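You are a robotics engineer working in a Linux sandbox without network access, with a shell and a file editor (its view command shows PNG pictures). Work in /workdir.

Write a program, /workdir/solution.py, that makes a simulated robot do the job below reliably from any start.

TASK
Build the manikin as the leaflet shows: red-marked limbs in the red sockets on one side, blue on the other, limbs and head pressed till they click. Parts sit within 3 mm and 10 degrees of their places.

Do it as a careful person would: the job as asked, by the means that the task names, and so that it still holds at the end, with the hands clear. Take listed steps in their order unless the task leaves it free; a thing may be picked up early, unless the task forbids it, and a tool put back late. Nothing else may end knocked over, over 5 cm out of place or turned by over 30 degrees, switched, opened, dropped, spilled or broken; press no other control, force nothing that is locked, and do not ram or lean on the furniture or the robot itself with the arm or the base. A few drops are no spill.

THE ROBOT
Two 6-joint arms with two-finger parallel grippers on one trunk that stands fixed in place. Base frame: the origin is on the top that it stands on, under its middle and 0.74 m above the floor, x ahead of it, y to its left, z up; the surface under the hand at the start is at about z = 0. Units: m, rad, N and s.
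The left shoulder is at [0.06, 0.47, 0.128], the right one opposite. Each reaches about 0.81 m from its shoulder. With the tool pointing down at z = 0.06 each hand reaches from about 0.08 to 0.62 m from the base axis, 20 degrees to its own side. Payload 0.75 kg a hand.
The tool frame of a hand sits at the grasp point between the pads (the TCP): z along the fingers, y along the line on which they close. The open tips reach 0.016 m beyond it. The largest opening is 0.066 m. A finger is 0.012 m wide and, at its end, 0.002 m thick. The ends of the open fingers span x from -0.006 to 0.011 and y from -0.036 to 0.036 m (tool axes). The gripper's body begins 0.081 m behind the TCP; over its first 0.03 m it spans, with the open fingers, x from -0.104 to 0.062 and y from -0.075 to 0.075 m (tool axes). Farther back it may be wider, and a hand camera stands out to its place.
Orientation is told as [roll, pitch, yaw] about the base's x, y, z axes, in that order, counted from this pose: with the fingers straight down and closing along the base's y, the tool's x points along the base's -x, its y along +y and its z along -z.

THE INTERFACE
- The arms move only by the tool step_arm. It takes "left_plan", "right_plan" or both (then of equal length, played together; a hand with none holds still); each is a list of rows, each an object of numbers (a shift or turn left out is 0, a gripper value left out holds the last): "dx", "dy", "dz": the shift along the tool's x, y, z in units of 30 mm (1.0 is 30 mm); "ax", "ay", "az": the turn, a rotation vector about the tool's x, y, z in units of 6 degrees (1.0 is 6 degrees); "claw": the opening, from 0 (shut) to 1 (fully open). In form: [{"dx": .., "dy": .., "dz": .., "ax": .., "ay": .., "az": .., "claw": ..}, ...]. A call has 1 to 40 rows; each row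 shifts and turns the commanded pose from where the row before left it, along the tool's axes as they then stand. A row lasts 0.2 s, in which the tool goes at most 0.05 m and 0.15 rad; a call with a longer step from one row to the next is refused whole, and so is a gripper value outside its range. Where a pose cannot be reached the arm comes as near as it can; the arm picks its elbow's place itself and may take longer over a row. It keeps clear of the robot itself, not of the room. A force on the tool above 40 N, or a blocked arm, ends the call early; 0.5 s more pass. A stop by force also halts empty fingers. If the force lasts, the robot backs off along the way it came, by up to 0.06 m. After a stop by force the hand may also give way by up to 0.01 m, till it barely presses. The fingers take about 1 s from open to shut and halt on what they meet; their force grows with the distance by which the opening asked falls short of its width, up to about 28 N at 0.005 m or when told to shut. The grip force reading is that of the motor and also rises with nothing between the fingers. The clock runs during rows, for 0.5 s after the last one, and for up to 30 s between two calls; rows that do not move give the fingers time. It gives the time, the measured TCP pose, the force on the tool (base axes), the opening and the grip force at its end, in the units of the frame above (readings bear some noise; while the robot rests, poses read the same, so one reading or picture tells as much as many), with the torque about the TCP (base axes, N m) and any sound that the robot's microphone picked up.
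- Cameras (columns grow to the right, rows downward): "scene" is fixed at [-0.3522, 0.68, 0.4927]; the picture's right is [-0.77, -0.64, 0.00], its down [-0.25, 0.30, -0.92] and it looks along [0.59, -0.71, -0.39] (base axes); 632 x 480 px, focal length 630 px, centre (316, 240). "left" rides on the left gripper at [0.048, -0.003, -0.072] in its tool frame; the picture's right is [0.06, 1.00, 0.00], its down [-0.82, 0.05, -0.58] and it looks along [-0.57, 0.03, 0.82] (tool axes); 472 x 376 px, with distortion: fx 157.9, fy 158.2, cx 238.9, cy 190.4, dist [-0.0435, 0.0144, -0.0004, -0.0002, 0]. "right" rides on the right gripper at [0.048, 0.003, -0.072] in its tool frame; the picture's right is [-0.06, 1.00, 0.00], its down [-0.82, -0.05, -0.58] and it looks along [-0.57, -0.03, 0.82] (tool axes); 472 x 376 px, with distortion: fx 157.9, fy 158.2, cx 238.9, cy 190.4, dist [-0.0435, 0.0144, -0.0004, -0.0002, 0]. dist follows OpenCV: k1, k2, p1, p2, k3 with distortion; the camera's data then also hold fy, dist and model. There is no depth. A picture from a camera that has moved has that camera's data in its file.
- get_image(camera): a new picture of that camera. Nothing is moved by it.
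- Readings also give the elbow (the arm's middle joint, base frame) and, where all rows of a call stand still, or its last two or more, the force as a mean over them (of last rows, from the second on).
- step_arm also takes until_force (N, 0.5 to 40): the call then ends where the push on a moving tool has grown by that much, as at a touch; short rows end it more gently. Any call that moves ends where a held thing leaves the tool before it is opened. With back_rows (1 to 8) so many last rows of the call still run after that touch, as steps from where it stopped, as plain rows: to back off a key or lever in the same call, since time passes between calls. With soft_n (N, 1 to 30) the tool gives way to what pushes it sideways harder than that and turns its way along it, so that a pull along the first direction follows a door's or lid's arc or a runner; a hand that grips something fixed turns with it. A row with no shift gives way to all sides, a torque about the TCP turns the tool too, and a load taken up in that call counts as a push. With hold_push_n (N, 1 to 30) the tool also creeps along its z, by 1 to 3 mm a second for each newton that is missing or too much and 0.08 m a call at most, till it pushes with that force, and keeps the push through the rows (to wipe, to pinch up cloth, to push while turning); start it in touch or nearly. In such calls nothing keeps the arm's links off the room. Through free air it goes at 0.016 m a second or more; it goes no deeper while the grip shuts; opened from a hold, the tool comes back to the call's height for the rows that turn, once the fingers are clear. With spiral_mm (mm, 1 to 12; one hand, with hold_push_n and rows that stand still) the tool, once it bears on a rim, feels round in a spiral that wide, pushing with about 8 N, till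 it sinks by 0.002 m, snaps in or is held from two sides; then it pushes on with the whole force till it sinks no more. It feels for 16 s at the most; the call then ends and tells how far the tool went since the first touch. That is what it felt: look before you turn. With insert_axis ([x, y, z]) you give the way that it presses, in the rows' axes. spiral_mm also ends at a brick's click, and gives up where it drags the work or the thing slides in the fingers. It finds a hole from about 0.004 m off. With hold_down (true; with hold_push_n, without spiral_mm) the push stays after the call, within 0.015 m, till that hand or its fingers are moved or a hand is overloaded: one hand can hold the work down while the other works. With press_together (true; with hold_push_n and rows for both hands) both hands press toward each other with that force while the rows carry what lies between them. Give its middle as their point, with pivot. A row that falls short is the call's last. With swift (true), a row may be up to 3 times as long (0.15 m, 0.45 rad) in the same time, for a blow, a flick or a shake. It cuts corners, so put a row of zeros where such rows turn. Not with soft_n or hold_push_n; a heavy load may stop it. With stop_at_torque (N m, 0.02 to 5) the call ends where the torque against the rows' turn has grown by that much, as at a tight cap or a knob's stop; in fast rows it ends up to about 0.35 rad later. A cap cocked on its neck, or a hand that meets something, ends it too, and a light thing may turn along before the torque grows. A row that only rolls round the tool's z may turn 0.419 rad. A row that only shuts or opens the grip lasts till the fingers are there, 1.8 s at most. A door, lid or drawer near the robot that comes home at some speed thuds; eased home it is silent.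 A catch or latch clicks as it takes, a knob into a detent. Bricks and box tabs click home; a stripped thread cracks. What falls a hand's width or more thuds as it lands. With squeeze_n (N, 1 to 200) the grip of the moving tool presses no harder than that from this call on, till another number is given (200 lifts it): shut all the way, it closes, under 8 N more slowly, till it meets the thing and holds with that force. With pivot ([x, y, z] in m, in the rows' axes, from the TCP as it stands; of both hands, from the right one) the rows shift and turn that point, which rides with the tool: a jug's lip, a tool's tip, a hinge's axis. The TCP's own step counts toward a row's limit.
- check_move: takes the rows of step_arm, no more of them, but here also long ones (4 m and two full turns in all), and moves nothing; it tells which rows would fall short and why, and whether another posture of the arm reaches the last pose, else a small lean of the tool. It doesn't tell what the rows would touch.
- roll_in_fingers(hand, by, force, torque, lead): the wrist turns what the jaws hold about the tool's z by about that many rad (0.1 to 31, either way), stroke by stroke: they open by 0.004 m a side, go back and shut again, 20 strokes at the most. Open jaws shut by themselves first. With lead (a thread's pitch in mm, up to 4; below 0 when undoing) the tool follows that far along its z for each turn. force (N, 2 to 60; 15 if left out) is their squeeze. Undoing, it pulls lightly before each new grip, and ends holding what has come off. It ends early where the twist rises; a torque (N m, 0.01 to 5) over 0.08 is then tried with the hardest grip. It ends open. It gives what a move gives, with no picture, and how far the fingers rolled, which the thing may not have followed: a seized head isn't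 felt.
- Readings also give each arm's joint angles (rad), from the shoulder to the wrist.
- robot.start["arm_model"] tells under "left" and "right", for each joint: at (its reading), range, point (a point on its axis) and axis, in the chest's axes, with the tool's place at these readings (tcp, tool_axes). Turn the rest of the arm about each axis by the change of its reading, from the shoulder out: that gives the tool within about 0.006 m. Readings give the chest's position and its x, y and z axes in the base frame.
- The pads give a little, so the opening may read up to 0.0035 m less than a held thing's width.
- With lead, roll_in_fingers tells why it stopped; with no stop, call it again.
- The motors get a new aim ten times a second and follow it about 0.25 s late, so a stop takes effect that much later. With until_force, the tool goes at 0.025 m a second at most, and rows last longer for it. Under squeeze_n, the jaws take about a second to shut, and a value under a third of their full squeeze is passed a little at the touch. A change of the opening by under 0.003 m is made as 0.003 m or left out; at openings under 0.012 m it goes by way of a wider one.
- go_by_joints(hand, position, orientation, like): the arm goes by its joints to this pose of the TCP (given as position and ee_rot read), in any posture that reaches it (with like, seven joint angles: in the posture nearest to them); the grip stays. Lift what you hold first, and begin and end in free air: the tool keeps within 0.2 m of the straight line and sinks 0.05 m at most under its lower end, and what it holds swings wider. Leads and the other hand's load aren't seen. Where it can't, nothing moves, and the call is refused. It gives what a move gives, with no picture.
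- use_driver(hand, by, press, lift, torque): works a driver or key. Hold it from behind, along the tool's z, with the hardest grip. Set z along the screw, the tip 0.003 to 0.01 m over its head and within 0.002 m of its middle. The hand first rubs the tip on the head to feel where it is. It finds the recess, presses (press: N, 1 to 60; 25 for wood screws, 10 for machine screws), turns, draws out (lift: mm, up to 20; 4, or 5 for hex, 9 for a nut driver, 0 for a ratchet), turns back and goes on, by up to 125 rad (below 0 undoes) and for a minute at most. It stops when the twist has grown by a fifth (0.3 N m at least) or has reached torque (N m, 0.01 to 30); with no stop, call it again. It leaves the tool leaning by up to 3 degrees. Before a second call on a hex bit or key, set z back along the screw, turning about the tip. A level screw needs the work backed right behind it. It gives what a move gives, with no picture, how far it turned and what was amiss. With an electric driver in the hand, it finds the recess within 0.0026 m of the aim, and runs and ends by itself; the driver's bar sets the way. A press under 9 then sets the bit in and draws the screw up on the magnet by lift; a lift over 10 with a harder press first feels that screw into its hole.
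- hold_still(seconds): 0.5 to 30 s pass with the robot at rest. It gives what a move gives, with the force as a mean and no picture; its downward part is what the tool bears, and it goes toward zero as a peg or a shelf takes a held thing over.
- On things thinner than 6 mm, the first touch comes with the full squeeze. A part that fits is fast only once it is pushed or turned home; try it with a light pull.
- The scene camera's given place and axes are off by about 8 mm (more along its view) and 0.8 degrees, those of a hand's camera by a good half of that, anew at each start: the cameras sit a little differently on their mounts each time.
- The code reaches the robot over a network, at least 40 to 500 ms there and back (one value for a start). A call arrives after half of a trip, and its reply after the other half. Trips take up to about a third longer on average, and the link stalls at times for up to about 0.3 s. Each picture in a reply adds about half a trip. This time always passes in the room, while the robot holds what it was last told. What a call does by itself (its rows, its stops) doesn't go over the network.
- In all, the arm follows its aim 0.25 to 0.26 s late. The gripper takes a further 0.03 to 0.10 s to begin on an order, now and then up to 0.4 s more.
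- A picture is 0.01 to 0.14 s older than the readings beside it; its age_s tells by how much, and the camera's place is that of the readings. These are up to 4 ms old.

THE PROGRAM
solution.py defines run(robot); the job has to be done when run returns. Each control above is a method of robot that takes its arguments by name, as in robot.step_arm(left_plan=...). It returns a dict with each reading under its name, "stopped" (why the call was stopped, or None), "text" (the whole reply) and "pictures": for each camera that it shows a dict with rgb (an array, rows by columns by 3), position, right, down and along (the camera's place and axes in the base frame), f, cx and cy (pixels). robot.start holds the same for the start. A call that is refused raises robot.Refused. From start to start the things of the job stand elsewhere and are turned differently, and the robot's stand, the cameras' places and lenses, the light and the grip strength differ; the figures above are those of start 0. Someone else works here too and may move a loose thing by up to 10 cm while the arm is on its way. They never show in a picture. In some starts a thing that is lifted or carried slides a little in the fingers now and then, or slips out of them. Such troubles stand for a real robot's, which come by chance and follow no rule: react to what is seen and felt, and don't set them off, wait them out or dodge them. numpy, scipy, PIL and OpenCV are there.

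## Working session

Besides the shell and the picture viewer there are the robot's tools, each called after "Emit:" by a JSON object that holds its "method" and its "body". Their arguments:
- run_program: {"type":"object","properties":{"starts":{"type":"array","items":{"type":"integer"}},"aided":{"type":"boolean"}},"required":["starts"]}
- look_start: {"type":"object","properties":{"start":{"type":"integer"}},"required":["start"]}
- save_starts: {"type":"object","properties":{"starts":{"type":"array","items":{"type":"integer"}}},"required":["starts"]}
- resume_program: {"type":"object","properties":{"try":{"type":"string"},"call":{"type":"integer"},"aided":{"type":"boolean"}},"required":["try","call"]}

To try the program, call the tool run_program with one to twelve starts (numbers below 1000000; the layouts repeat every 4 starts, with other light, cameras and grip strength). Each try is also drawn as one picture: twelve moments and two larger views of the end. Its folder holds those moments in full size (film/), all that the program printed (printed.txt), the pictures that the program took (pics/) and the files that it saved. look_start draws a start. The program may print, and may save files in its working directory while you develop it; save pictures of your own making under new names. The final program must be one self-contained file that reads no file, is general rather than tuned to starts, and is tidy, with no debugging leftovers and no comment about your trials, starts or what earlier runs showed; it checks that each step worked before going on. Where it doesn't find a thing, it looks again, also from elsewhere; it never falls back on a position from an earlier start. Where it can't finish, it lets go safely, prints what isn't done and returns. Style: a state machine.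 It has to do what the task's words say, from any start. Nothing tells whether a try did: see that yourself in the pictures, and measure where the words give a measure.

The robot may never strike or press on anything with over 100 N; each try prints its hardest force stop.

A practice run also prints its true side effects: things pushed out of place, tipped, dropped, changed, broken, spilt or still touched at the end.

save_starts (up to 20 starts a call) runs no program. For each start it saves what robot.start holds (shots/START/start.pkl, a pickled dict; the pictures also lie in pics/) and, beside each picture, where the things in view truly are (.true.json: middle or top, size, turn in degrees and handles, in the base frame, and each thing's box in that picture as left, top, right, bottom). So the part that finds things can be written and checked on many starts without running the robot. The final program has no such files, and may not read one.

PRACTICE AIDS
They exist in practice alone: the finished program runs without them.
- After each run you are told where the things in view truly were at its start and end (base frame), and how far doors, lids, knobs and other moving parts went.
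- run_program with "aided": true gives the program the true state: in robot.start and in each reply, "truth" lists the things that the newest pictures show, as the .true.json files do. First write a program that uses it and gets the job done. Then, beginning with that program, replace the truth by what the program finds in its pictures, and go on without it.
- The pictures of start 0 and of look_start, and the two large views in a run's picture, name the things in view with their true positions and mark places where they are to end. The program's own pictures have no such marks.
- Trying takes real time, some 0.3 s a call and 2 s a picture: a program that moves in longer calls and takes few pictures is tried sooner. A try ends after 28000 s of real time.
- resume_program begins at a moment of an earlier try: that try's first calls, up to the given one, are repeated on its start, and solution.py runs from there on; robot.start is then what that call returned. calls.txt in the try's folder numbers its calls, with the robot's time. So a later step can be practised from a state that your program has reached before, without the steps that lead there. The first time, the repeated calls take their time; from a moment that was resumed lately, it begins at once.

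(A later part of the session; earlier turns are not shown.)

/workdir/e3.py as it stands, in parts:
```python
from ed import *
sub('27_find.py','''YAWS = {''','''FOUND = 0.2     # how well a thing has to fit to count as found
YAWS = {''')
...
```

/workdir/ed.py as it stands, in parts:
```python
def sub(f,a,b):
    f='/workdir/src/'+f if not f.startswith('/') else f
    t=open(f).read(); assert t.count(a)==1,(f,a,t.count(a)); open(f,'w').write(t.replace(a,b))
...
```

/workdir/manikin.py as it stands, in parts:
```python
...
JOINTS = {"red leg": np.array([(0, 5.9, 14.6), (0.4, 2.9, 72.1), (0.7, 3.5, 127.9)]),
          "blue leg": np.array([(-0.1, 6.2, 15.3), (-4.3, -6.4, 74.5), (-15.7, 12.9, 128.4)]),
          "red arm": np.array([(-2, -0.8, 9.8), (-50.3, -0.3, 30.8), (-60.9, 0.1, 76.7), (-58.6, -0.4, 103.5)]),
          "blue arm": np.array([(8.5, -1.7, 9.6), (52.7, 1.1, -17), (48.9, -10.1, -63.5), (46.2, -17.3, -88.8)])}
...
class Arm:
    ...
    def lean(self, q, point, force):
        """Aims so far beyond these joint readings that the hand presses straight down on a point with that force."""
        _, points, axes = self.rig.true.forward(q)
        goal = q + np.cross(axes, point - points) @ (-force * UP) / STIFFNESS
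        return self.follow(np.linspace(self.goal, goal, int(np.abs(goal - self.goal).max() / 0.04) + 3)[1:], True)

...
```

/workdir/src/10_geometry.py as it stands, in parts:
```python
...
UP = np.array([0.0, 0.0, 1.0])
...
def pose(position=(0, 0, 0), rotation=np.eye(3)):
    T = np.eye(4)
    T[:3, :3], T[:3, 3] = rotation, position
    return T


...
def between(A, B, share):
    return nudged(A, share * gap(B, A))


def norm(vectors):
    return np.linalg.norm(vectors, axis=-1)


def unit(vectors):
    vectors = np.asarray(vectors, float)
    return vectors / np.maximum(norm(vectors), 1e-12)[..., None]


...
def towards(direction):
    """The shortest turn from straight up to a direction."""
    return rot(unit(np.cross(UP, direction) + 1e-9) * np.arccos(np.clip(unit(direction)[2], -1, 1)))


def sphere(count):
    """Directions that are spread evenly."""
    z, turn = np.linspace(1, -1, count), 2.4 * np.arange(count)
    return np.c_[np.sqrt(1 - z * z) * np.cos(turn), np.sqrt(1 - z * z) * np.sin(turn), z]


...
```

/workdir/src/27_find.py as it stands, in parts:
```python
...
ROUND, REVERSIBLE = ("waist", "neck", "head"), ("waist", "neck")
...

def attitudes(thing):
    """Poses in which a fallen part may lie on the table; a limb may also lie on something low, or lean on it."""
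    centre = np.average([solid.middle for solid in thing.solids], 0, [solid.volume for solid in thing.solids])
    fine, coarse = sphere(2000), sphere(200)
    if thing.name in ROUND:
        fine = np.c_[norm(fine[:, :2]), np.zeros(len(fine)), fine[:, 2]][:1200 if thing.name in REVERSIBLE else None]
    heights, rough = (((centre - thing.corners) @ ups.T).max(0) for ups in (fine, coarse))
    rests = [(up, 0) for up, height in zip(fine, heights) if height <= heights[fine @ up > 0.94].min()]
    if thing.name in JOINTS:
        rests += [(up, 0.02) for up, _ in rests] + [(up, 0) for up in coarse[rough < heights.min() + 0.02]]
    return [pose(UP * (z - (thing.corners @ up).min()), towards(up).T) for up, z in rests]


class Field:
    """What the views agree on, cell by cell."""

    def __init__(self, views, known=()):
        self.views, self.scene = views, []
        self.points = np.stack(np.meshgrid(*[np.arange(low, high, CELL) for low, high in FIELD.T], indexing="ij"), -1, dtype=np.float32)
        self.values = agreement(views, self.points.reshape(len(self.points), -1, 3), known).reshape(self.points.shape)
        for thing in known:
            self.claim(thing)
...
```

```bash
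cd /workdir && cat src/70_job.py; cat dj.py stub.py build.py
```

```text
# ---------------------------------------------------------------- the job, as a state machine

SETBACKS = 10       # how many troubles are borne before giving up
PECKS = 24          # how often a part is tried at its place before all is looked at anew
PUSHES = 4
ON_TABLE = spread_of(2, 0.7, 0.01, 1)
IN_HAND, SWUNG = spread_of(2, 2, 3, 3), spread_of(2, 2, 8, 8)


class Job(Shop):
    """Each state does one step, checks it, and gives the next state."""

    def __init__(self, robot):
        super().__init__(robot)
        self.random = np.random.default_rng(0)
        self.calibrated, self.setbacks = False, 0
        self.checked, self.faults = [], []      # the parts that are done with, and what is amiss with them
        self.tried = []                         # hands with the tool's axes, as they were used on the present part
        self.name = self.arm = self.grasp = self.way = self.turn = None
        self.pecks = self.pushes = self.heard = 0

    @property
    def part(self):
        return PARTS[self.name]

    def run(self):
        state = self.begin
        while state:
            try:
                state = state()
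            except Trouble as trouble:
                state = self.recover(trouble)
        for line in self.faults + [f"the {name} is not in its place" for name in PARTS if name not in self.built]:
            print("Not done:", line)

    def recover(self, trouble):
        print(f"Trouble: {trouble}")
        self.setbacks += 1
        return self.survey if self.setbacks <= SETBACKS else self.finish if self.setbacks <= SETBACKS + 2 else None

    def begin(self):
        for arm in self.arms:
            self.rise(arm)
        self.things["unknown"] = UNKNOWN
        return self.survey

    def survey(self):
        """Looks at the table from all round, and finds what stands on it."""
        for arm in self.arms:
            self.park(arm)
        self.things["unknown"] = UNKNOWN
        jitter = self.random.uniform(-1, 1, (len(OUTLOOKS), 6)) * (self.setbacks > 0)
        views = [view for arm in self.arms if not arm.load for view in self.tour(arm, jitter)]
        if not self.calibrated:
            self.calibrated = calibrate(views, [arm.rig for arm in self.arms])
            if not self.calibrated:
                raise Trouble("the pictures have too little in common to calibrate the arms")
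        missing = self.locate(views)
        if missing:
            raise Trouble(f"not found: {', '.join(missing)}")
        del self.things["unknown"]
        return self.carry if self.hands() else self.check if self.built != self.checked else self.choose

    def uses(self, arm, tool):
        """How often the hand has been tried on the part in about this way."""
        return sum(side == arm.side and norm(rotvec(R.T @ tool[:3, :3])) < 15 * DEG for side, R in self.tried)

    def way_to_place(self, room, grasp, enough=-1.0):
        tools = [(turn, self.place_of(self.name) @ turn @ grasp.tool) for turn in self.part.turns]
        return best_way([(turn, placing(room, tool, grasp.width, self.part.rise)) for turn, tool in tools], enough)

    def choose(self):
        """Finds the hand and the grasp with which the next part can be both taken and placed."""
        if len(self.built) == len(PARTS):
            return self.finish
        self.name, best = list(PARTS)[len(self.built)], 0.0
        where = self.things[self.name].pose
        rooms = [(arm, Room(arm.rig, self.scene(self.name))) for arm in self.arms]
        for grasp, (arm, room) in product(self.part.grasps(), rooms):
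            options = [(turn, picking(room, where @ turn @ grasp.tool, grasp.width)) for turn in self.part.turns]
            turn, way = best_way(options, best + grasp.cost)
            if way.postures is not None:
                cost = grasp.cost + 0.003 * self.uses(arm, where @ turn @ grasp.tool)
                merit = min(way.merit, self.way_to_place(room, grasp, best + cost)[1].merit) - cost
                if merit > best:
                    best, self.arm, self.grasp, self.way = merit, arm, grasp._replace(tool=turn @ grasp.tool), way
        if not best:
            raise Trouble(f"no grasp for the {self.name}")
        return self.reach

    def reach(self):
        """Brings the open fingers round the part, looking at it on the way."""
        arm, thing, views = self.arm, self.things[self.name], []
        self.tried.append((arm.side, (thing.pose @ self.grasp.tool)[:3, :3]))
        self.open(arm, self.grasp.width + PLAY)
        self.bring(arm, self.way.postures[0])
        spread = spread_of(2, 1, 2 if self.name in self.stowed else 0.7, 2)
        for stop, wide in ((BACK, spread_of(5, 1, 0.7, 5)), (pose(), None)):
            arm.move(thing.pose @ self.grasp.tool @ stop, 0.012)
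            views.append(self.look(arm))
            if self.refit(views, {self.name: spread}, wide) or marks_merit(thing, views) < -0.1:
                arm.move(thing.pose @ self.grasp.tool @ BACK, 0.012)
                raise Trouble(f"the {self.name} does not stand as it seemed to")
        arm.settle(thing.pose @ self.grasp.tool, 0.001, 4)
        return self.take

    def take(self):
        """Grips and lifts the part; a limb is drawn from its holder with a light grip, so that its peg doesn't jam."""
        arm, thing, tool = self.arm, self.things[self.name], self.arm.tool
        holder = self.part.holder if self.name in self.stowed else None
        arm.grip(0, squeeze_n=4 if holder else 200)
        if abs(arm.opening + 0.002 - self.grasp.width) < 0.005:
            arm.load, stowed = thing.at(inv(tool) @ thing.pose), self.stowed
            self.stowed = [name for name in stowed if name != self.name]
            arm.move(shifted(arm.tool, UP * 0.022), 0.003)
            arm.grip(0, squeeze_n=200)
            arm.move(shifted(arm.tool, UP * 0.013), 0.005)
            view, lift = self.look(arm), arm.tool @ inv(tool)
            if self.rising(thing, lift, view) > -0.05 and not (holder and self.rising(self.laden(holder), lift, view) > 0.05):
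                self.refit([view], {self.name: IN_HAND}, SWUNG)
                if holder:
                    self.refit([view], {holder: ON_TABLE}, spread_of(6, 0.7, 0.01, 5))
                return self.carry
            arm.move(tool, 0.003)
            arm.load, self.stowed = None, stowed
        arm.grip(self.grasp.width + PLAY)
        arm.move(tool @ BACK)
        raise Trouble(f"the {self.name} has not come away in the fingers")

    def rising(self, thing, lift, view):
        """How much better a thing fits the view if it has risen with the hand than if it has stayed."""
        scene = self.scene(thing.name, *self.borne(thing.name))
        stayed, risen = (search((thing.at(T @ thing.pose), IN_HAND, thing.middle), [view], scene, SWUNG).score for T in (pose(), lift))
        return max(risen, FITS) - max(stayed, FITS)

    def carry(self):
        arm = self.arm
        grasp = self.grasp._replace(tool=inv(arm.load.pose))
        self.turn, self.way = self.way_to_place(Room(arm.rig, self.scene(self.name)), grasp)
        if self.way.postures is None:
            raise Trouble(f"no way to the place of the {self.name}")
        self.bring(arm, self.way.postures[0])
        self.pecks = self.pushes = 0
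        return self.align

    def over(self, height):
        """The tool's pose that holds the part so far above its place."""
        return shifted(self.place_of(self.name) @ self.turn @ inv(self.arm.load.pose), UP * height)

    def offset(self):
        """How far the held part is from its place."""
        return (self.arm.tool @ self.arm.load.pose - self.place_of(self.name))[:3, 3]

    def mouth(self):
        """Where the part first meets its host: a socket's mouth, or the tip of the rod."""
        return self.place_of(self.name)[:3, 3] + UP * (0 if self.part.holder else self.part.rise)

    def fit_joint(self, views, scale, wide=None):
        """Measures the held part and its host; tells whether both show."""
        spreads = {self.name: IN_HAND, "stand": ON_TABLE}
        spreads.setdefault(self.part.host, spread_of(1.5, 1, 1, 3))
        unfit = self.refit(views, {name: scale * spread for name, spread in spreads.items()}, wide, self.mouth())
        return self.name not in unfit and len(unfit) < len(spreads) - 1

    def align(self):
        """Holds the part over its place, while the other hand's camera looks from two sides."""
        arm, part = self.arm, self.part
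        arm.move(self.over(part.rise + 0.008))
        view = self.look(arm)
        target, elevations = (self.mouth() + UP * 0.002, (25, 40, 55)) if part.holder else (self.mouth() - UP * 0.004, (8, 20, 32))
        later = [thing for q in self.way.postures[1:] for thing in arm_things(arm.rig, q, self.grasp.width + SLACK)]
        if not self.fit_joint([view] + self.spy(self.other(arm), target, elevations, [view.pose[:3, 3]], later), 1, SWUNG):
            raise Trouble(f"the {self.name} or its place does not show")
        stops = placing(Room(arm.rig, self.scene(self.name)), self.over(0), self.grasp.width, part.rise)
        if clear_way(stops, -1.0).postures is None:
            raise Trouble(f"the {self.name} is held too far askew")
        return self.insert

    def insert(self):
        """One try at lowering the part onto the rod or into the socket; later tries aim farther from the middle."""
        arm, part = self.arm, self.part
        self.pecks += 1
        if self.pecks > PECKS:
            raise Trouble(f"the {self.name} does not go in")
        arm.settle(self.over(part.rise + 0.006), 0.0015, 2)
        for _ in range(2):
            arm.settle(self.over(part.rise + 0.003), 0.0008, 4)
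            if not self.fit_joint([self.look(each) for each in self.arms], 0.3):
                break
            if norm(self.offset()[:2]) < 0.0008:
                break
        aside = rot(UP * 2.4 * self.pecks) @ (0.0006 * np.sqrt(self.pecks - 1), 0, 0)
        arm.settle(shifted(self.over(part.rise + 0.002), aside), 0.0007, 6)
        self.heard, height = len(self.sounds), part.rise + 0.002
        while height > 0 and self.offset()[2] - height < part.give and arm.force[2] < 22:
            height = max(0.0, height - (0.004 if height > part.rise - 0.014 else 0.02))
            arm.move(shifted(self.over(height), aside * (height > part.rise - 0.008)), 0.004, touching=True)
        return self.press if self.depth() > 0.002 else self.withdraw

    def depth(self):
        return self.part.rise - self.offset()[2]

    def has_clicked(self):
        return any("snap" in sound or "click" in sound for sound in self.sounds[self.heard:])

    def withdraw(self):
        arm = self.arm
        arm.move(shifted(arm.tool, UP * (self.depth() + 0.007)), 0.005, touching=True)
        return self.insert if self.pecks % 3 else self.align

    def press(self):
        """Presses the held part down, the harder the less it gives, but gently till it is surely in."""
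        arm, part, force, width = self.arm, self.part, 4, self.arm.opening
        seated, point = shifted(arm.tool, -UP * self.offset()[2]), self.place_of(self.name)[:3, 3]
        while not self.has_clicked() and self.offset()[2] > (-0.003 if part.clicks else 0.001) and arm.opening > width - 0.001:
            height = self.offset()[2]
            q = arm.rig.solve(shifted(seated, UP * max(0.0, height - 0.008)), arm.q)
            if force > (part.firm if self.depth() > part.entry else 4) or q is None or not arm.lean(q, point, force):
                break
            force += 3 * (self.offset()[2] > height - 0.002)
        arm.lean(arm.q, point, 0)
        if part.clicks and not self.has_clicked():       # it may have slid or swung in the fingers instead
            if not self.fit_joint([self.look(each) for each in self.arms], 0.7, spread_of(1, 4, 6, 1)):
                return self.withdraw
        is_in = self.depth() > part.entry and norm(self.offset()[:2]) < 0.003 + 0.1 * self.depth()
        return self.release if is_in or self.has_clicked() else self.withdraw

    def release(self):
        arm = self.arm
        arm.load, self.things[self.name].pose = None, self.place_of(self.name) @ self.turn
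        self.built.append(self.name)
        arm.grip(self.grasp.width + SLACK)
        arm.move(arm.tool @ BACK)
        return self.check

    def check(self):
        """Makes sure that the part sits in its place and, if it should, has clicked."""
        part, thing = self.part, self.things[self.name]
        spreads = {self.name: spread_of(1, 3, 1, 3), "stand": ON_TABLE}
        views = [self.look(arm) for arm in self.arms]
        if self.name in self.refit(views, spreads) and not self.has_clicked():
            self.park(self.arm)
            views += self.spy(self.other(self.arm), apply(thing.pose, np.array(part.push[0]) / 1000) + UP * 0.005, (8, 20, 32))
            if self.name in self.refit(views, spreads) and part.clicks:
                self.built.remove(self.name)
                raise Trouble(f"the {self.name} has not stayed in its place")
        place = self.place_of(self.name)
        if not (self.has_clicked() if part.clicks else (thing.pose - place)[2, 3] < 0.0025):
            if self.pushes < PUSHES:
                return self.push
            self.faults.append(f"the {self.name} is not pressed home")
        thing.pose = flat_pose(*place[:3, 3], bearing(thing.pose[:3, 0]))
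        self.checked.append(self.name)
        self.tried = []
        return self.choose

    def push(self):
        """Presses the part home with the tips of the shut fingers."""
        thing, options = self.things[self.name], []
        self.pushes += 1
        for arm in self.arms:
            room = Room(arm.rig, self.scene()).having(0)
            options += [((arm, tool), [(room, shifted(thing.pose @ tool, UP * height)) for height in (0.03, 0.012)])
                        for tool in self.part.pushes() if not self.uses(arm, thing.pose @ tool)]
        label, way = best_way(options, 0.0)
        if way.postures is None:
            return self.check
        arm, tool = label
        self.tried.append((arm.side, (thing.pose @ tool)[:3, :3]))
        self.open(arm, 0)
        self.bring(arm, way.postures[0])
        self.refit([self.look(arm)], {self.name: spread_of(1, 2, 1, 1), "stand": ON_TABLE})
        arm.settle(shifted(thing.pose @ tool, UP * 0.006), 0.0012, 3)
        home = shifted(thing.pose @ tool, UP * (self.place_of(self.name) - thing.pose)[2, 3])
        arm.move(home, 0.003, touching=True)
        point, aside = apply(thing.pose, np.array(self.part.push[0]) / 1000), np.zeros(3)
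        for force in range(6, 40 if self.part.clicks else 15, 4):
            rocking = rot(UP * 0.6 * force) @ (0.0015 * (self.pushes - 1), 0, 0)
            q = arm.rig.solve(shifted(home, aside + rocking), arm.q)
            if q is None or self.has_clicked() or (arm.tool - home)[2, 3] < -0.008 or arm.force[2] > 31 or not arm.lean(q, point, force):
                break
            aside += 0.6 * (home - arm.tool)[:3, 3] * (1, 1, 0)
        arm.lean(arm.q, point, 0)
        arm.move(shifted(home, UP * 0.03))
        self.arm = arm
        return self.check

    def finish(self):
        """Takes the hands clear, and lays aside what one of them may still hold."""
        for arm in self.arms:
            self.park(arm)
            if arm.load:
                above = arm.tool
                things = [arm.load.at(above @ arm.load.pose), *hand_things(above, arm.opening)]
                arm.move(shifted(above, -UP * (min(apply(thing.pose, thing.corners)[:, 2].min() for thing in things) - 0.002)), 0.02)
                arm.load = None
                arm.grip(FULL_OPENING)
                arm.move(above, 0.02)


def run(robot):
    Job(robot).run()
# dev wrapper round Job: logs, truth, checkpoints
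from dv import *
import manikin as M, traceback
class Log:
    """robot proxy that counts calls and logs"""
    def __init__(s,robot,start=None,n=0):
        s._r=robot; s.start=start or robot.start; s.n=n; s.Refused=robot.Refused; s.truth={}; s.limit=n+2500; s.last=s.start
    def __getattr__(s,k):
        f=getattr(s._r,k)
        def g(**kw):
            s.n+=1
            if s.n>s.limit: raise RuntimeError('call limit')
            r=f(**kw)
            for t in r.get('truth') or []:
                n=NAMES.get(t['name'],t['name'])
                if n=='limb holder': n='red holder' if t['centre'][1]>.03 else 'blue holder'
                o=s.truth.get(n); s.truth[n]=t
                if o and n!=getattr(s,'busy',None) and (norm(np.subtract(o['centre'],t['centre']))>.004 or abs(o['tilt']-t['tilt'])>6): print('!!MOVED #%d'%s.n,n,o['centre'],o['yaw'],o['tilt'],'->',t['centre'],t['yaw'],t['tilt'])
            if k!='get_image':
                s.last=r; x=[y for y in news(r) if not y.startswith('stops so far')]; o={a:b for a,b in kw.items() if not a.endswith('_plan') and a!='insert_axis'}
                sd='left' if 'left_plan' in kw else 'right'
                if x or o: print('      #%d t%.0f'%(s.n,r['time']),sd[0],o or '','F',r[sd+'_ft_force'],'w',r[sd+'_gripper_width'],*[y.replace('; the commanded pose is now the measured one','*') for y in x])
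            return r
        return g
def f1(x): return np.array2string(np.asarray(x),precision=1,suppress_small=True,separator=' ').replace('  ',' ').replace('[ ','[')
SKIP=('arms','things','arm','R','first','state','log','sounds','t0')
FITS_=[None]
_fit=M.fit
def fit_(*a,**k):
    FITS_[0]=_fit(*a,**k); return FITS_[0]
M.fit=fit_
class DJob(Job):
    def __init__(s,robot,resume=None):
        sys.stdout=open('out.txt','w',buffering=1); s.state=''; s.first='begin'; s.log=open('log.pkl','wb')
        if resume:
            ck=pickle.load(open(f'/workdir/runs/{resume[0]}/ck/{resume[1]}.pkl','rb')); s.R=Log(robot,ck['start'],ck['n'])
        else: s.R=Log(robot)
        super().__init__(s.R)
        if resume:
            for a,d in zip(s.arms,ck['arms']): a.rig.correct(d['errors']); a.rig.cast=d['cast']; a.read(ck.get('reply') or d['reply']); a.rest=d.get('rest',a.q); a.sent=d.get('sent'); a.load=d['load'] and s.things[d['load'][0]].at(d['load'][1])
            s.things={n:(s.things.get(n) or UNKNOWN).at(T) for n,T in ck['things'].items()}; s.__dict__.update(ck['misc']); s.sounds+=ck['sounds']; s.R.truth=ck['truth']; s.R.last=ck.get('reply')
            if ck['arm'] is not None: s.arm=s.arms[ck['arm']]
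            s.first=ck['state']
        pickle.dump(s.R.start,s.log)
    def save(s,state):
        os.makedirs('ck',exist_ok=True); st=dict(s.R.start); st['pictures']={k:{a:b for a,b in v.items() if a!='rgb'} for k,v in st['pictures'].items()}
        pickle.dump(dict(start=st,n=s.R.n,state=state,arm=s.arms.index(s.arm) if s.arm else None,sounds=s.sounds,reply={k:v for k,v in s.R.last.items() if k not in('pictures','arm_model')},truth=s.R.truth,
          arms=[dict(errors=a.rig.errors,cast=a.rig.cast,rest=a.rest,sent=a.sent,load=a.load and (a.load.name,a.load.pose)) for a in s.arms],
          things={n:t.pose for n,t in s.things.items()},misc={k:v for k,v in s.__dict__.items() if k not in SKIP}),open(f'ck/{s.R.n}.pkl','wb'))
    def look(s,arm):
        v=super().look(arm); o=s.other(arm); v.tag='%d'%s.R.n
        pickle.dump(dict(tag=v.tag,state=s.state,name=s.name or '',side=arm.side,rgb=v.rgb,q=v.q,opening=v.opening,focal=v.focal,centre=v.centre,dist=v.dist,other=(o.q,o.opening),tools={a.side:T for a,T in v.tools.items()},truth=dict(s.R.truth),scene={t.name:t.pose for t in s.scene()}),s.log); s.log.flush()
        return v
    def noted(s,views):
        pickle.dump(dict(tags=[v.tag for v in views],then=[v.then for v in views],scene={t.name:t.pose for t in s.scene()},errors=[a.rig.errors for a in s.arms],casts=[a.rig.cast for a in s.arms]),s.log); s.log.flush()
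    def tru(s,name,T):
        t=s.R.truth.get(name)
        if not t or name not in SHAPES: return ''
        P=np.vstack([x.vertices for x in SHAPES[name]]); c=apply(T,(P.min(0)+P.max(0))/2)
        return 'vs truth %s yaw %.0f tilt %.1f/%d'%(f1(1000*(c-t['centre'])),wrap(bearing(T[:3,0])-t['yaw']*DEG)/DEG,tilt_of(T)/DEG,t['tilt'])
    def refit(s,views,spreads,*a,**k):
        T={t.name:t.pose for t in s.scene()}; r=super().refit(views,spreads,*a,**k); s.noted(views)
        for n,f in zip(spreads,FITS_[0]): print('   fit',n,','.join(v.tag for v in views),'%.2f/%d'%f[1:],f1(mm(gap(f.pose,T[n]))),s.tru(n,f.pose))
        return r
    def locate(s,views):
        r=super().locate(views); s.noted(views)
        for n in s.standing(): print('   found',n,s.tru(n,s.things[n].pose))
        return r
    def rising(s,*a):
        r=super().rising(*a); print('   rising',a[0].name,'%.2f'%r); return r
    def recover(s,e):
        print('TROUBLE #%d'%s.R.n,s.state,s.name,e)
        for a in s.arms: s.look(a)
        s.R.get_image(camera='scene'); print('  truth',s.R.truth.get(s.name))
        return super().recover(e) if s.setbacks<s.patience else None
    def play(s,state=None,until=None,patience=0):
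        state=getattr(s,state or s.first); t0=time.time(); s.patience=patience; SKIP_=SKIP
        while state:
            s.R.busy=next((x.load.name for x in s.arms if x.load),None) or (s.name if state.__name__ in('take','check','push') else None)
            s.state=state.__name__; s.save(s.state); a=s.arm; x=''
            if a and a.load and s.state in('insert','press','release'): x='off '+f1(mm(gap(inv(s.place_of(s.name)@s.turn)@a.tool@a.load.pose,pose())))
            if s.state=='reach': G=s.grasp.tool; x='%s h%.0f t%.0f m%.1f q%s'%(a.side,bearing(-G[:3,0]+G[:3,2])/DEG,np.arccos(min(1,-G[2,2]))/DEG,s.way.merit*1e3,f1(s.way.postures[0]))
            print('#%d'%s.R.n,s.state,s.name or '','t%.0f real%.0f'%(s.R.last['time'],time.time()-t0),'w%.1f'%(a.opening*1e3) if a else '',x)
            if until and until(s): break
            try: state=state()
            except Trouble as e: state=s.recover(e)
            except Exception: print('CRASH',traceback.format_exc()); break
        print('END',s.built,s.faults)
_settle=Arm.settle
def settle(a,T,*x,**k):
    n=a.link.robot.n; r=_settle(a,T,*x,**k); print('    settle',a.link.robot.n-n,f1(mm(gap(a.tool,T)))); return r
Arm.settle=settle
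_move=dj_move=Arm.move
def move(a,T,*x,**k):
    r=_move(a,T,*x,**k); e=mm(gap(a.tool,T))
    if sys._getframe(1).f_code.co_name!='settle': print('    move #%d'%a.link.robot.n,a.side[0],f1(e),'F',f1(a.force),'w%.1f'%(a.opening*1e3),'' if r else 'FAILED')
    return r
Arm.move=move
_lean=dj_lean=Arm.lean
def lean(a,q,p,f):
    r=_lean(a,q,p,f); print('    lean #%d'%a.link.robot.n,f,f1(mm(gap(a.tool,a.rig.tool(q)))),'F',f1(a.force),'w%.1f'%(a.opening*1e3)); return r
Arm.lean=lean
def load(run,tags=None):
    """views of a run, with .things"""
    f=open(f'/workdir/runs/{run}/log.pkl','rb'); start=pickle.load(f); L={}; rigs={k:Rig(start,k) for k in SIDES}
    while True:
        try: e=pickle.load(f)
        except Exception: break
        if 'tag' in e:
            if tags is None or int(e['tag']) in tags: L[e['tag']]=e
        else:
            for t,th in zip(e['tags'],e.get('then') or [{}]*99):
                if t in L: L[t]['scene']={n:th.get(n,pose())@T for n,T in e['scene'].items()}
            for k,er,c in zip(SIDES,e['errors'],e['casts']): rigs[k].correct(er); rigs[k].cast=c
    V={}
    for e in L.values():
        rig=rigs[e['side']]; T=rig.chain.forward(e['q'])[0]@rig.told_mount
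        v=View(dict(rgb=e['rgb'],f=e['focal'][0],fy=e['focal'][1],cx=e['centre'][0]+.5,cy=e['centre'][1]+.5,dist=e['dist'],position=T[:3,3],right=T[:3,0],down=T[:3,1],along=T[:3,2]),rig,e['q'],e['opening'])
        v.tag=e['tag']; v.e=e; v.other_arm=arm_things(rigs['left' if e['side']=='right' else 'right'],*e['other'])
        v.things={n:Thing(n,SHAPES[n],T) for n,T in e['scene'].items() if n in SHAPES}; V[int(v.tag)]=v
    return V
def show(run,tags=None,cols=4,k=1,lines=True,pick=None):
    from mod import tile
    V=load(run,tags); ims=[]
    for t,v in V.items():
        if (pick and not pick(v.e)): continue
        im=cv2.resize(v.rgb[...,::-1],None,fx=k,fy=k,interpolation=cv2.INTER_CUBIC); th=list(v.things.values())
        for x in th if lines else []:
            p,_,_=visible_outline(v,x,th,4/k)
            for a in v.project(apply(x.pose,p)): cv2.circle(im,tuple(int(round(b)) for b in (a+.5)*k-.5),0 if k<2 else 1,(255,0,255),-1)
        im=np.ascontiguousarray(im[::-1,::-1]); cv2.putText(im,'%d %s %s %s'%(t,v.e['side'][0],v.e['state'],v.e['name']),(2,14),0,.5,(0,255,255),1); ims.append(im)
    tile(ims,cols)
import sys
a=sys.argv[1] if len(sys.argv)>1 else "DJob(robot).play(patience=2)"
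open('/workdir/solution.py','w').write("import sys; sys.path.insert(0,'/workdir')\nfrom dj import *\ndef run(robot): "+a+"\n")
import glob,sys
txt=''.join(open(f).read() for f in sorted(glob.glob('/workdir/src/*.py')))
open('/workdir/manikin.py','w').write(txt)
if len(sys.argv)>1: open('/workdir/solution.py','w').write(txt)
```

```bash
cd /workdir && cat tl.py t1.py t2.py ck.py gp.py ed.py; echo ------; cat dv.py | head -60; echo -----; cat dropx.py; cat tf.py
```

```text
# tests of the search for fallen parts on run 026
from dj import *
import re
def surveys(s):
    L=[l for l in open(f'runs/026_start{s}/out.txt') if l.startswith('SURVEY')]; out=[]
    for l in L:
        a,b=map(int,l.split()[1:3]); out.append((a,b,eval(l[l.index('['):])))
    return out
def get(s,k):
    a,b,gone=surveys(s)[k]; V=list(load(f'026_start{s}',range(a,b+1)).values()); return V,gone,V[-1].e['truth']
def judge(n,T,tr):
    t=tr.get(n); th=Thing(n,SHAPES[n],T); c=apply(T,th.middle)
    return 1000*norm((c-t['centre'])), tilt_of(T)/DEG-t['tilt'], wrap(bearing(T[:3,0])-t['yaw']*DEG)/DEG
from tl import *
def towards(axis):
    axis=unit(axis); return rot(unit(np.cross(UP,axis)+1e-9)*np.arccos(np.clip(axis[2],-1,1)))
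def sphere(count):
    k=np.arange(count)+.5; z=1-2*k/count
    return np.c_[np.sqrt(1-z*z)*np.cos(2.4*k),np.sqrt(1-z*z)*np.sin(2.4*k),z]
def attitudes(thing,round_,limb):
    c=np.average([s.vertices.mean(0) for s in thing.solids],0,[s.volume for s in thing.solids])
    U=np.array([rot((0,a*DEG,0))@UP for a in range(181)]) if round_ else np.vstack([UP,-UP,sphere(2000)])
    h=((c-thing.corners)@U.T).max(0)
    m=np.flatnonzero(h<=np.where(U@U.T>np.cos(20*DEG),h,9).min(1))
    L=[(U[i],0) for i in m]
    if limb:
        L+=[(U[i],.02) for i in m]
        W=sphere(200); hw=((c-thing.corners)@W.T).max(0); L+=[(u,0) for u in W[hw<h.min()+.02]]
    return [pose((0,0,z-(thing.corners@u).min()),towards(u).T) for u,z in L]
def find_fallen(F,thing,log=False):
    t=time.time(); G=[]
    A=attitudes(thing,len(PARTS[thing.name].turns)>1,PARTS[thing.name].holder)
    for T in A: G+=[(m,W) for m,W in islice(F.guesses(thing.at(T),np.arange(0,360,8)*DEG),3)]
    G.sort(key=lambda g:g[0]); t1=time.time(); R=[]
    for m,W in G[:24]:
        views=F.views_of(thing.at(W))
        f=fit([(thing.at(W),spread_of(3,3,5,5),thing.middle)],views,F.scene,(2,1,.8))[0]
        R.append((f.score+.2*marks_merit(thing.at(f.pose),views),m,f.count,f.pose))
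    return R,len(A),t1-t,time.time()-t1
if __name__=='__main__':
  for s in map(int,sys.argv[1].split(',')):
   for k in map(int,sys.argv[2].split(',')):
    V,gone,tr=get(s,k); F=Field(V); things=V[-1].things
    stowed=[n for n in STOWED if n not in gone]
    for n in SEARCH_ORDER:
        if n in gone or n in stowed: continue
        th=Thing(n,SHAPES[n],pose(),.012 if n=='leaflet' else .004)
        th=joined(th,[Thing(m,SHAPES[m],STOWED[m]) for m in stowed if PARTS[m].holder==n])
        f=F.find(th)
        if f.score>FOUND: F.claim(th.at(f.pose))
        else: print('  not found',n,f.score)
    for n in [n for n in SEARCH_ORDER if n in gone][::1 if k<2 else 1]:
        t0=time.time(); F=Field(V,F.scene); t0=time.time()-t0
        th=Thing(n,SHAPES[n]); R,na,t1,t2=find_fallen(F,th)
        i=int(np.argmax([r[0] for r in R])); ok=[j for j,r in enumerate(R) if judge(n,r[3],tr)[0]<10]
        print(s,k,'%-8s'%n,'att',na,'t %.0f %.0f %.0f'%(t0,t1,t2),'best #%d sc %.2f mf %.2f n%d'%(i,*R[i][:3]),'err %.0f %.0f %.0f'%judge(n,R[i][3],tr),'z',tr[n]['centre'][2],'| first near',ok[:1],'| others',' '.join('%.2f:%.0f/%.0f/%.0f'%(r[0],*judge(n,r[3],tr)) for r in sorted(R,key=lambda r:-r[0]) if norm(mm(gap(r[3],R[i][3])))>20)[:60],flush=True)
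        if R[i][0]>FOUND: F.claim(th.at(R[i][3]))
from dj import *
for n,p in PARTS.items():
    t=time.time(); tot=[sum(len(h.headings)*len(h.tilts) for h in H) for H in (p.holds,p.spares)]
    print(n,len(p.grasps(False)),tot[0],len(p.grasps(True)),tot[1],'%.1f'%(time.time()-t),len(attitudes(Thing(n,SHAPES[n]))),[round(tilt_of(T)/DEG) for T in attitudes(Thing(n,SHAPES[n]))][:8])
    if len(p.grasps(False))<tot[0]:
        d={}
        for g in p.grasps(False): G=g.tool; d.setdefault(round(np.arccos(-G[2,2])/DEG),[]).append(round(bearing(-G[:3,0]+G[:3,2])/DEG))
        print('   ',str(d)[:500])
from dj import *
def job(run,call):
    ck=pickle.load(open(f'/workdir/runs/{run}/ck/{call}.pkl','rb'))
    class R: start=ck['start']; Refused=Exception
    o=sys.stdout; cwd=os.getcwd(); os.chdir('/tmp'); j=DJob(R,(run,call)); os.chdir(cwd); sys.stdout=o; return j
from ck import *
def options(j,name,top=6):
    j.name=name; where=j.things[name].pose; R=[]
    for arm in j.arms:
        room=Room(arm.rig,j.scene(name))
        for g in j.part.grasps():
            t,w=best_way([(t,picking(room,where@t@g.tool,g.width)) for t in j.part.turns])
            t2,w2=j.way_to_place(room,g); G=g.tool
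            R.append((min(w.merit,w2.merit)-g.cost,arm.side,round(bearing(-G[:3,0]+G[:3,2])/DEG),round(np.arccos(min(1,-G[2,2]))/DEG),w,w2))
    return sorted(R,key=lambda r:-r[0])
if __name__=='__main__':
    j=job(sys.argv[1],int(sys.argv[2])); R=options(j,sys.argv[3])
    for r in R[:8]: print('%.1f'%(r[0]*1e3),*r[1:4],'%.1f %.1f'%(r[4].merit*1e3,r[5].merit*1e3),r[4].postures[0] if r[4].postures is not None else '',r[5].postures[0] if r[5].postures is not None else '')
    for side in SIDES:
      for t in (52,76):
        print(side,t,' '.join('%d:%s/%s'%(r[2],*['-' if x.merit<-.5 else round(x.merit*1e3) for x in r[4:]]) for r in sorted(R,key=lambda r:r[2]) if r[1]==side and r[3]==t and r[2]%20==0))
def sub(f,a,b):
    f='/workdir/src/'+f if not f.startswith('/') else f
    t=open(f).read(); assert t.count(a)==1,(f,a,t.count(a)); open(f,'w').write(t.replace(a,b))
def between(f,a,b,new):
    """replace from marker a up to (not including) marker b"""
    f='/workdir/src/'+f if not f.startswith('/') else f
    t=open(f).read(); i=t.index(a); j=t.index(b,i+1) if b else len(t); open(f,'w').write(t[:i]+new+t[j:])
------
# dev helpers on top of manikin.py
from manikin import *
import pickle,sys,time,json,os
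np.set_printoptions(precision=2,suppress=True,linewidth=200)
def P(x,y,z,head=0,tilt=0,roll=0): return pose([x,y,z],aim(head*DEG,tilt*DEG,roll*DEG))
def mm(g): return np.asarray(g)*np.r_[[1000]*3,[1/DEG]*3][:len(g)]
def news(r): return [l for l in r['text'].split('\n') if not l.startswith(('left_','right_','time','chest','left joints allow','right joints allow'))]
class Dev:
    def __init__(s,robot,start):
        sys.stdout=open('out.txt','w',buffering=1)
        st=pickle.load(open(f'/workdir/shots/{start}/start.pkl','rb')); now=robot.start
        class R:
            def __getattr__(_,k): return st if k=='start' else getattr(robot,k)
        s.robot=robot; s.arms={k:Arm(R(),k) for k in SIDES}; s.log=[]
        cal=pickle.load(open(f'/workdir/cal{start}.pkl','rb'))
        for k,a in s.arms.items():
            a.rig.errors=cal[k][0]
            if k+'_joint angles' in now: a.read(now)
        s.l,s.r=s.arms['left'],s.arms['right']
    def say(s,a,tag,T=None):
        print(tag,a.side[0],'t',a.reply['time'],'at',a.tool[:3,3]*1000,'' if T is None else mm(gap(a.tool,T)),'F',a.force,'w',a.opening,a.reply[a.side+'_grasp_force'],a.reply['stopped'] or '',*news(a.reply))
    def go(s,a,*Ts,step=.03,tag='go',**kw):
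        for T in Ts:
            p=a.line(T,step=step)
            if p is None: print('NO IK',T[:3,3]); return False
            ok=a.follow(p,**kw)
            if not ok: break
        s.say(a,tag,T); return ok
    def snap(s,a,tag):
        g=s.robot.get_image(camera=a.side); o=[b for b in s.arms.values() if b is not a][0]
        s.log.append(dict(cam=a.side,tag=tag,pic=g['pictures'][a.side],r={k:v for k,v in a.reply.items() if k not in('pictures','arm_model')},truth=g.get('truth'),other=(o.q,o.opening)))
        pickle.dump(s.log,open('log.pkl','wb')); return g
def sim(start,side,Ts):
    import dev
    st=pickle.load(open(f'/workdir/shots/{start}/start.pkl','rb'))
    class R: start=st
    a=Arm(R,side); ch=dev.Chain(st,side); tr=dev.truth(start)
    for i,T in enumerate(Ts):
        p=a.line(T)
        if p is None: print(i,'NO IK'); continue
        a.q=p[-1]; print(i,T[:3,3],'%.3f %s'%min(dev.clearance(dev.spheres(ch,q),tr) for q in p),a.q,'minq5 %.2f'%min(abs(q[4]) for q in p))
def eye_at(eye,target,roll=0,down=15):
    """tool pose whose camera is at eye, target 'down' degrees off the tool z towards the camera axis"""
    d=np.array(target,float)-eye; R=aim(bearing(d),np.arctan2(norm(d[:2]),-d[2])-down*DEG,roll*DEG)
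    return pose(np.array(eye)-R@[0.048,0,-0.072],R)
NAMES={'manikin stand':'stand','manikin pelvis':'pelvis','manikin waist ball':'waist','manikin chest':'chest','manikin neck':'neck','manikin head':'head','straight manikin leg':'red leg','bent manikin leg':'blue leg','raised manikin arm':'red arm','hanging manikin arm':'blue arm'}
def leaflet(c,yaw): return Thing('leaflet',solids((cuboid((-210,210),(-97,97),[0])+cuboid((-210,210),(50,60),[265]),'paper')),flat_pose(c[0],c[1],0,yaw),0.012)
def world(s):
    import dev
    tr=dev.truth(s); fp=lambda n:flat_pose(*tr[n]['centre'][:2],0,tr[n]['yaw']*DEG)
    W={a:fp(b) for a,b in(('stand','stand'),('pelvis','pelvis'),('waist','waist ball'),('neck','neck'),('head','head'),('chest','chest'),('red holder','limb holderL'),('blue holder','limb holderR'))}
    F=pickle.load(open('/workdir/shape2.pkl','rb'))[1]
    for a,b,h,hh in(('red leg','straight leg','red holder','limb holderL'),('red arm','raised arm','red holder','limb holderL'),('blue leg','bent leg','blue holder','limb holderR'),('blue arm','hanging arm','blue holder','limb holderR')): W[a]=shifted(W[h]@inv(F[h])@F[a],UP*F[h][2,3])
    W={n:Thing(n,SHAPES[n],T) for n,T in W.items()}
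    W['leaflet']=leaflet(tr['leaflet']['centre'],tr['leaflet']['yaw']*DEG); W['trunk']=Thing('trunk',TRUNK,pose(),.012)
    return W
class Exp(Dev):
    """experiments with the true world"""
    def __init__(s,robot,start):
        super().__init__(robot,start); s.W=world(start); s.held={}
-----
from dj import *
class Drop(DJob):
    def __init__(s,robot):
        super().__init__(robot); s.rng=np.random.default_rng(int(abs(robot.start['left_position'][0]*1e5))%9973)
        k=s.rng.integers(2); a=[['red leg','blue arm'],['blue leg','red arm']]
        s.todo=a[k]+['S']+a[1-k]+['S']+list(s.rng.permutation(['head','neck','chest','pelvis','waist']))+['S']; s.gone=[]
    def choose(s):
        if not s.todo: return None
        n=str(s.todo.pop(0))
        if n=='S': return s.pictures
        s.name=n; s.tried=[]; where=s.things[n].pose; best=0
        for grasp,(arm,room) in product(s.part.grasps(),[(a,Room(a.rig,s.scene(n))) for a in s.arms]):
            G=grasp.tool
            if n=='red arm' and abs(bearing(-G[:3,0]+G[:3,2]))>11*DEG: continue
            turn,way=best_way([(t,picking(room,where@t@grasp.tool,grasp.width)) for t in s.part.turns],best+grasp.cost)
            if way.postures is not None and way.merit-grasp.cost>best: best,s.arm,s.grasp,s.way=way.merit-grasp.cost,arm,grasp._replace(tool=turn@grasp.tool),way
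        return s.reach if best else s.choose
    def watch(s): pass
    def carry(s):
        arm=s.arm; high=s.name.endswith('arm') and s.rng.random()<.4
        d=unit((s.things['stand'].pose-arm.tool)[:3,3]*(1,1,0)); r=s.rng
        if high:
            T=s.things['stand'].pose@pose((.033 if 'blue' in s.name else -.033,0,.275))@inv(arm.load.pose); q=arm.rig.postures(T)
            if q: s.park(s.other(arm)); s.travel(arm,q[0])
        else:
            T=nudged(arm.tool,np.r_[d*r.uniform(0,.04)+UP*r.uniform(-.005,.03),r.normal(size=3)*.12]); p=arm.line(T,.01)
            if p and min(s.room(arm).clearance(q) for q in p[1:])>0: arm.follow(p)
        print('DROP',s.name,'from',f1(1000*(arm.tool@arm.load.pose)[:3,3]))
        arm.load=None; s.things[s.name].pose=pose(-UP); s.gone.append(s.name); arm.grip(.066); arm.move(arm.tool@BACK); s.rise(arm); s.park(arm)
        s.R.get_image(camera='scene'); s.look(arm); t=s.R.truth.get(s.name); print('LIES',t)
        if t: s.things['x'+s.name]=Thing('x',solids((ball(np.array(t['centre'])*1000,15),'wood')))
        return s.choose
    def save(s,state):
        k=s.things; s.things={n:t for n,t in k.items() if n[0]!='x'}; super().save(state); s.things=k
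    def pictures(s):
        for a in s.arms: s.park(a)
        s.things['unknown']=UNKNOWN
        v=[v for a in s.arms for v in s.tour(a,np.zeros((len(OUTLOOKS),6)))]; del s.things['unknown']
        s.R.get_image(camera='scene'); s.noted(v); print('SURVEY',v[0].tag,v[-1].tag,s.gone)
        return s.choose
    def recover(s,e):
        print('TROUBLE',e)
        for a in s.arms:
            a.load=None
            try: s.rise(a); s.park(a)
            except Trouble: pass
        return s.choose if s.calibrated else None
from sv import *
from col import world4
for s in STARTS[int(sys.argv[1])::2]:
    V,rigs,pts=survey(s); W=world4(s)
    for r in rigs: r.cast=measure_cast([v for v in V if v.rig is r])
    class R: start=pickle.load(open(f'shots/{s}/start.pkl','rb'))
    j=Job(R); t=time.time(); m=j.locate(V)
    print(s,m,'%.0fs'%(time.time()-t),*['%s %.2f %.0f/%.0f|'%(n[:3],f.score,norm(gap(f.pose,W[n].pose)[:3])*1e3,0 if YAWS.get(n)==[0] else norm(gap(f.pose,W[n].pose)[3:])/DEG) for n,f in j.fits.items()])
```

```bash
cd /workdir && export OMP_NUM_THREADS=1 && cat > e4.py <<'EOF'
from ed import *
sub('10_geometry.py','unit(np.cross(UP, direction) + 1e-9)','unit(np.cross(UP, direction) + (1e-9, 0, 0))')
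between('27_find.py','def attitudes(thing):','class Field:','''def attitudes(thing):
    """Poses in which a fallen part may lie on the table or on something low; a limb may also lean."""
    centre = np.average([solid.vertices.mean(0) for solid in thing.solids], 0, [solid.volume for solid in thing.solids])
    fine, coarse = sphere(2000), sphere(200)
    if thing.name in ROUND:
        fine = np.c_[norm(fine[:, :2]), np.zeros(len(fine)), fine[:, 2]]
    heights, rough = (((centre - thing.corners) @ ups.T).max(0) for ups in (fine, coarse))
    rests = [(up, z) for up, height in zip(fine, heights) for z in (0, 0.02)
             if height <= heights[fine @ up > 0.94].min() and (up[2] > -0.5 or thing.name not in REVERSIBLE)]
    if thing.name in JOINTS:
        rests += [(up, 0) for up in coarse[rough < heights.min() + 0.02]]
    return [pose(UP * (z - (thing.corners @ up).min()), towards(up).T) for up, z in rests]


''')
EOF
python e4.py && python build.py && python t2.py; grep -h '!!MOVED' runs/022_*/out.txt runs/025_*/out.txt | cut -c1-150 | head -40; grep -h 'left the tool' runs/02*/out.txt | head -3
```

```text
red leg 100 100 432 432 0.3 78 [88, 88, 88, 88, 89, 89, 89, 89]
blue leg 111 176 432 432 0.4 63 [81, 81, 90, 90, 95, 95, 72, 75]
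    {44: [74, 134, 140, 150], 51: [75, -76, -70], 59: [76, -61], 67: [77, -57, -62], 43: [84, 80], 50: [85, 81, -80], 58: [86, -77, -67, 82, -71], 66: [87, -68, 83, -72], 41: [94, 100], 48: [95, 101], 56: [96, -87, 41, -91], 64: [97, -88, 42, -92], 40: [104], 47: [104], 55: [105, 51, 102], 63: [106, -98, 103], 39: [114, 110], 46: [114, 110], 54: [115, 111], 62: [116, 52, 112], 38: [124, 120, 130], 45: [124, 70, 120, 130], 53: [125, 61, 121, 131], 61: [125, 62, 122, -172], 37: [134, 140, 150], 52: [1
pelvis 14 14 96 96 0.1 8 [0, 0, 93, 93, 94, 94, 180, 180]
waist 6 6 72 72 0.0 2 [0, 0]
chest 50 50 96 96 0.1 8 [0, 0, 76, 76, 77, 77, 180, 180]
neck 6 6 72 72 0.0 4 [0, 0, 89, 89]
head 7 7 24 24 0.0 4 [0, 0, 86, 86]
blue arm 54 54 581 648 0.4 82 [78, 78, 103, 103, 56, 58, 60, 61]
red arm 33 49 611 648 0.4 72 [86, 86, 86, 86, 30, 38, 42, 45]
    {100: [-15, -10, -5, 0, 5, 10], 70: [-10, -5, 0, 5], 75: [-10, -5, 0, 5], 80: [-10, -5, 0, 5], 85: [-10, -5, 0, 5, 10], 90: [-10, -5, 0, 5, 10], 95: [-10, -5, 0, 5, 10]}
!!MOVED #563 head [0.048, -0.128, 0.02] -117.0 0 -> [0.146, -0.148, 0.02] -116.0 0
!!MOVED #191 blue arm [0.197, -0.297, 0.07] -103.0 2 -> [0.193, -0.302, 0.07] -103.0 2
!!MOVED #191 blue holder [0.218, -0.235, 0.053] -103.0 0 -> [0.214, -0.24, 0.053] -103.0 0
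!!MOVED #774 blue arm [0.315, -0.005, 0.22] -68.0 0 -> [0.303, -0.007, 0.22] -80.0 0
!!MOVED #502 head [0.152, -0.272, 0.02] -74.0 0 -> [0.103, -0.258, 0.02] -69.0 0
!!MOVED #316 waist [0.108, 0.078, 0.009] -115.0 0 -> [0.159, 0.072, 0.009] -115.0 0
      #343 t549 l  F [1.6, 1.1, -0.5] w 0.0 stopped in row 6 (left hand): the held thing left the tool*
      #770 t1160 l  F [1.1, -2.1, 0.7] w 0.0065 stopped in row 3 (left hand): the held thing left the tool*
      #234 t408 l  F [-1.9, 0.8, -0.5] w 0.0 stopped in row 6 (left hand): the held thing left the tool*
```

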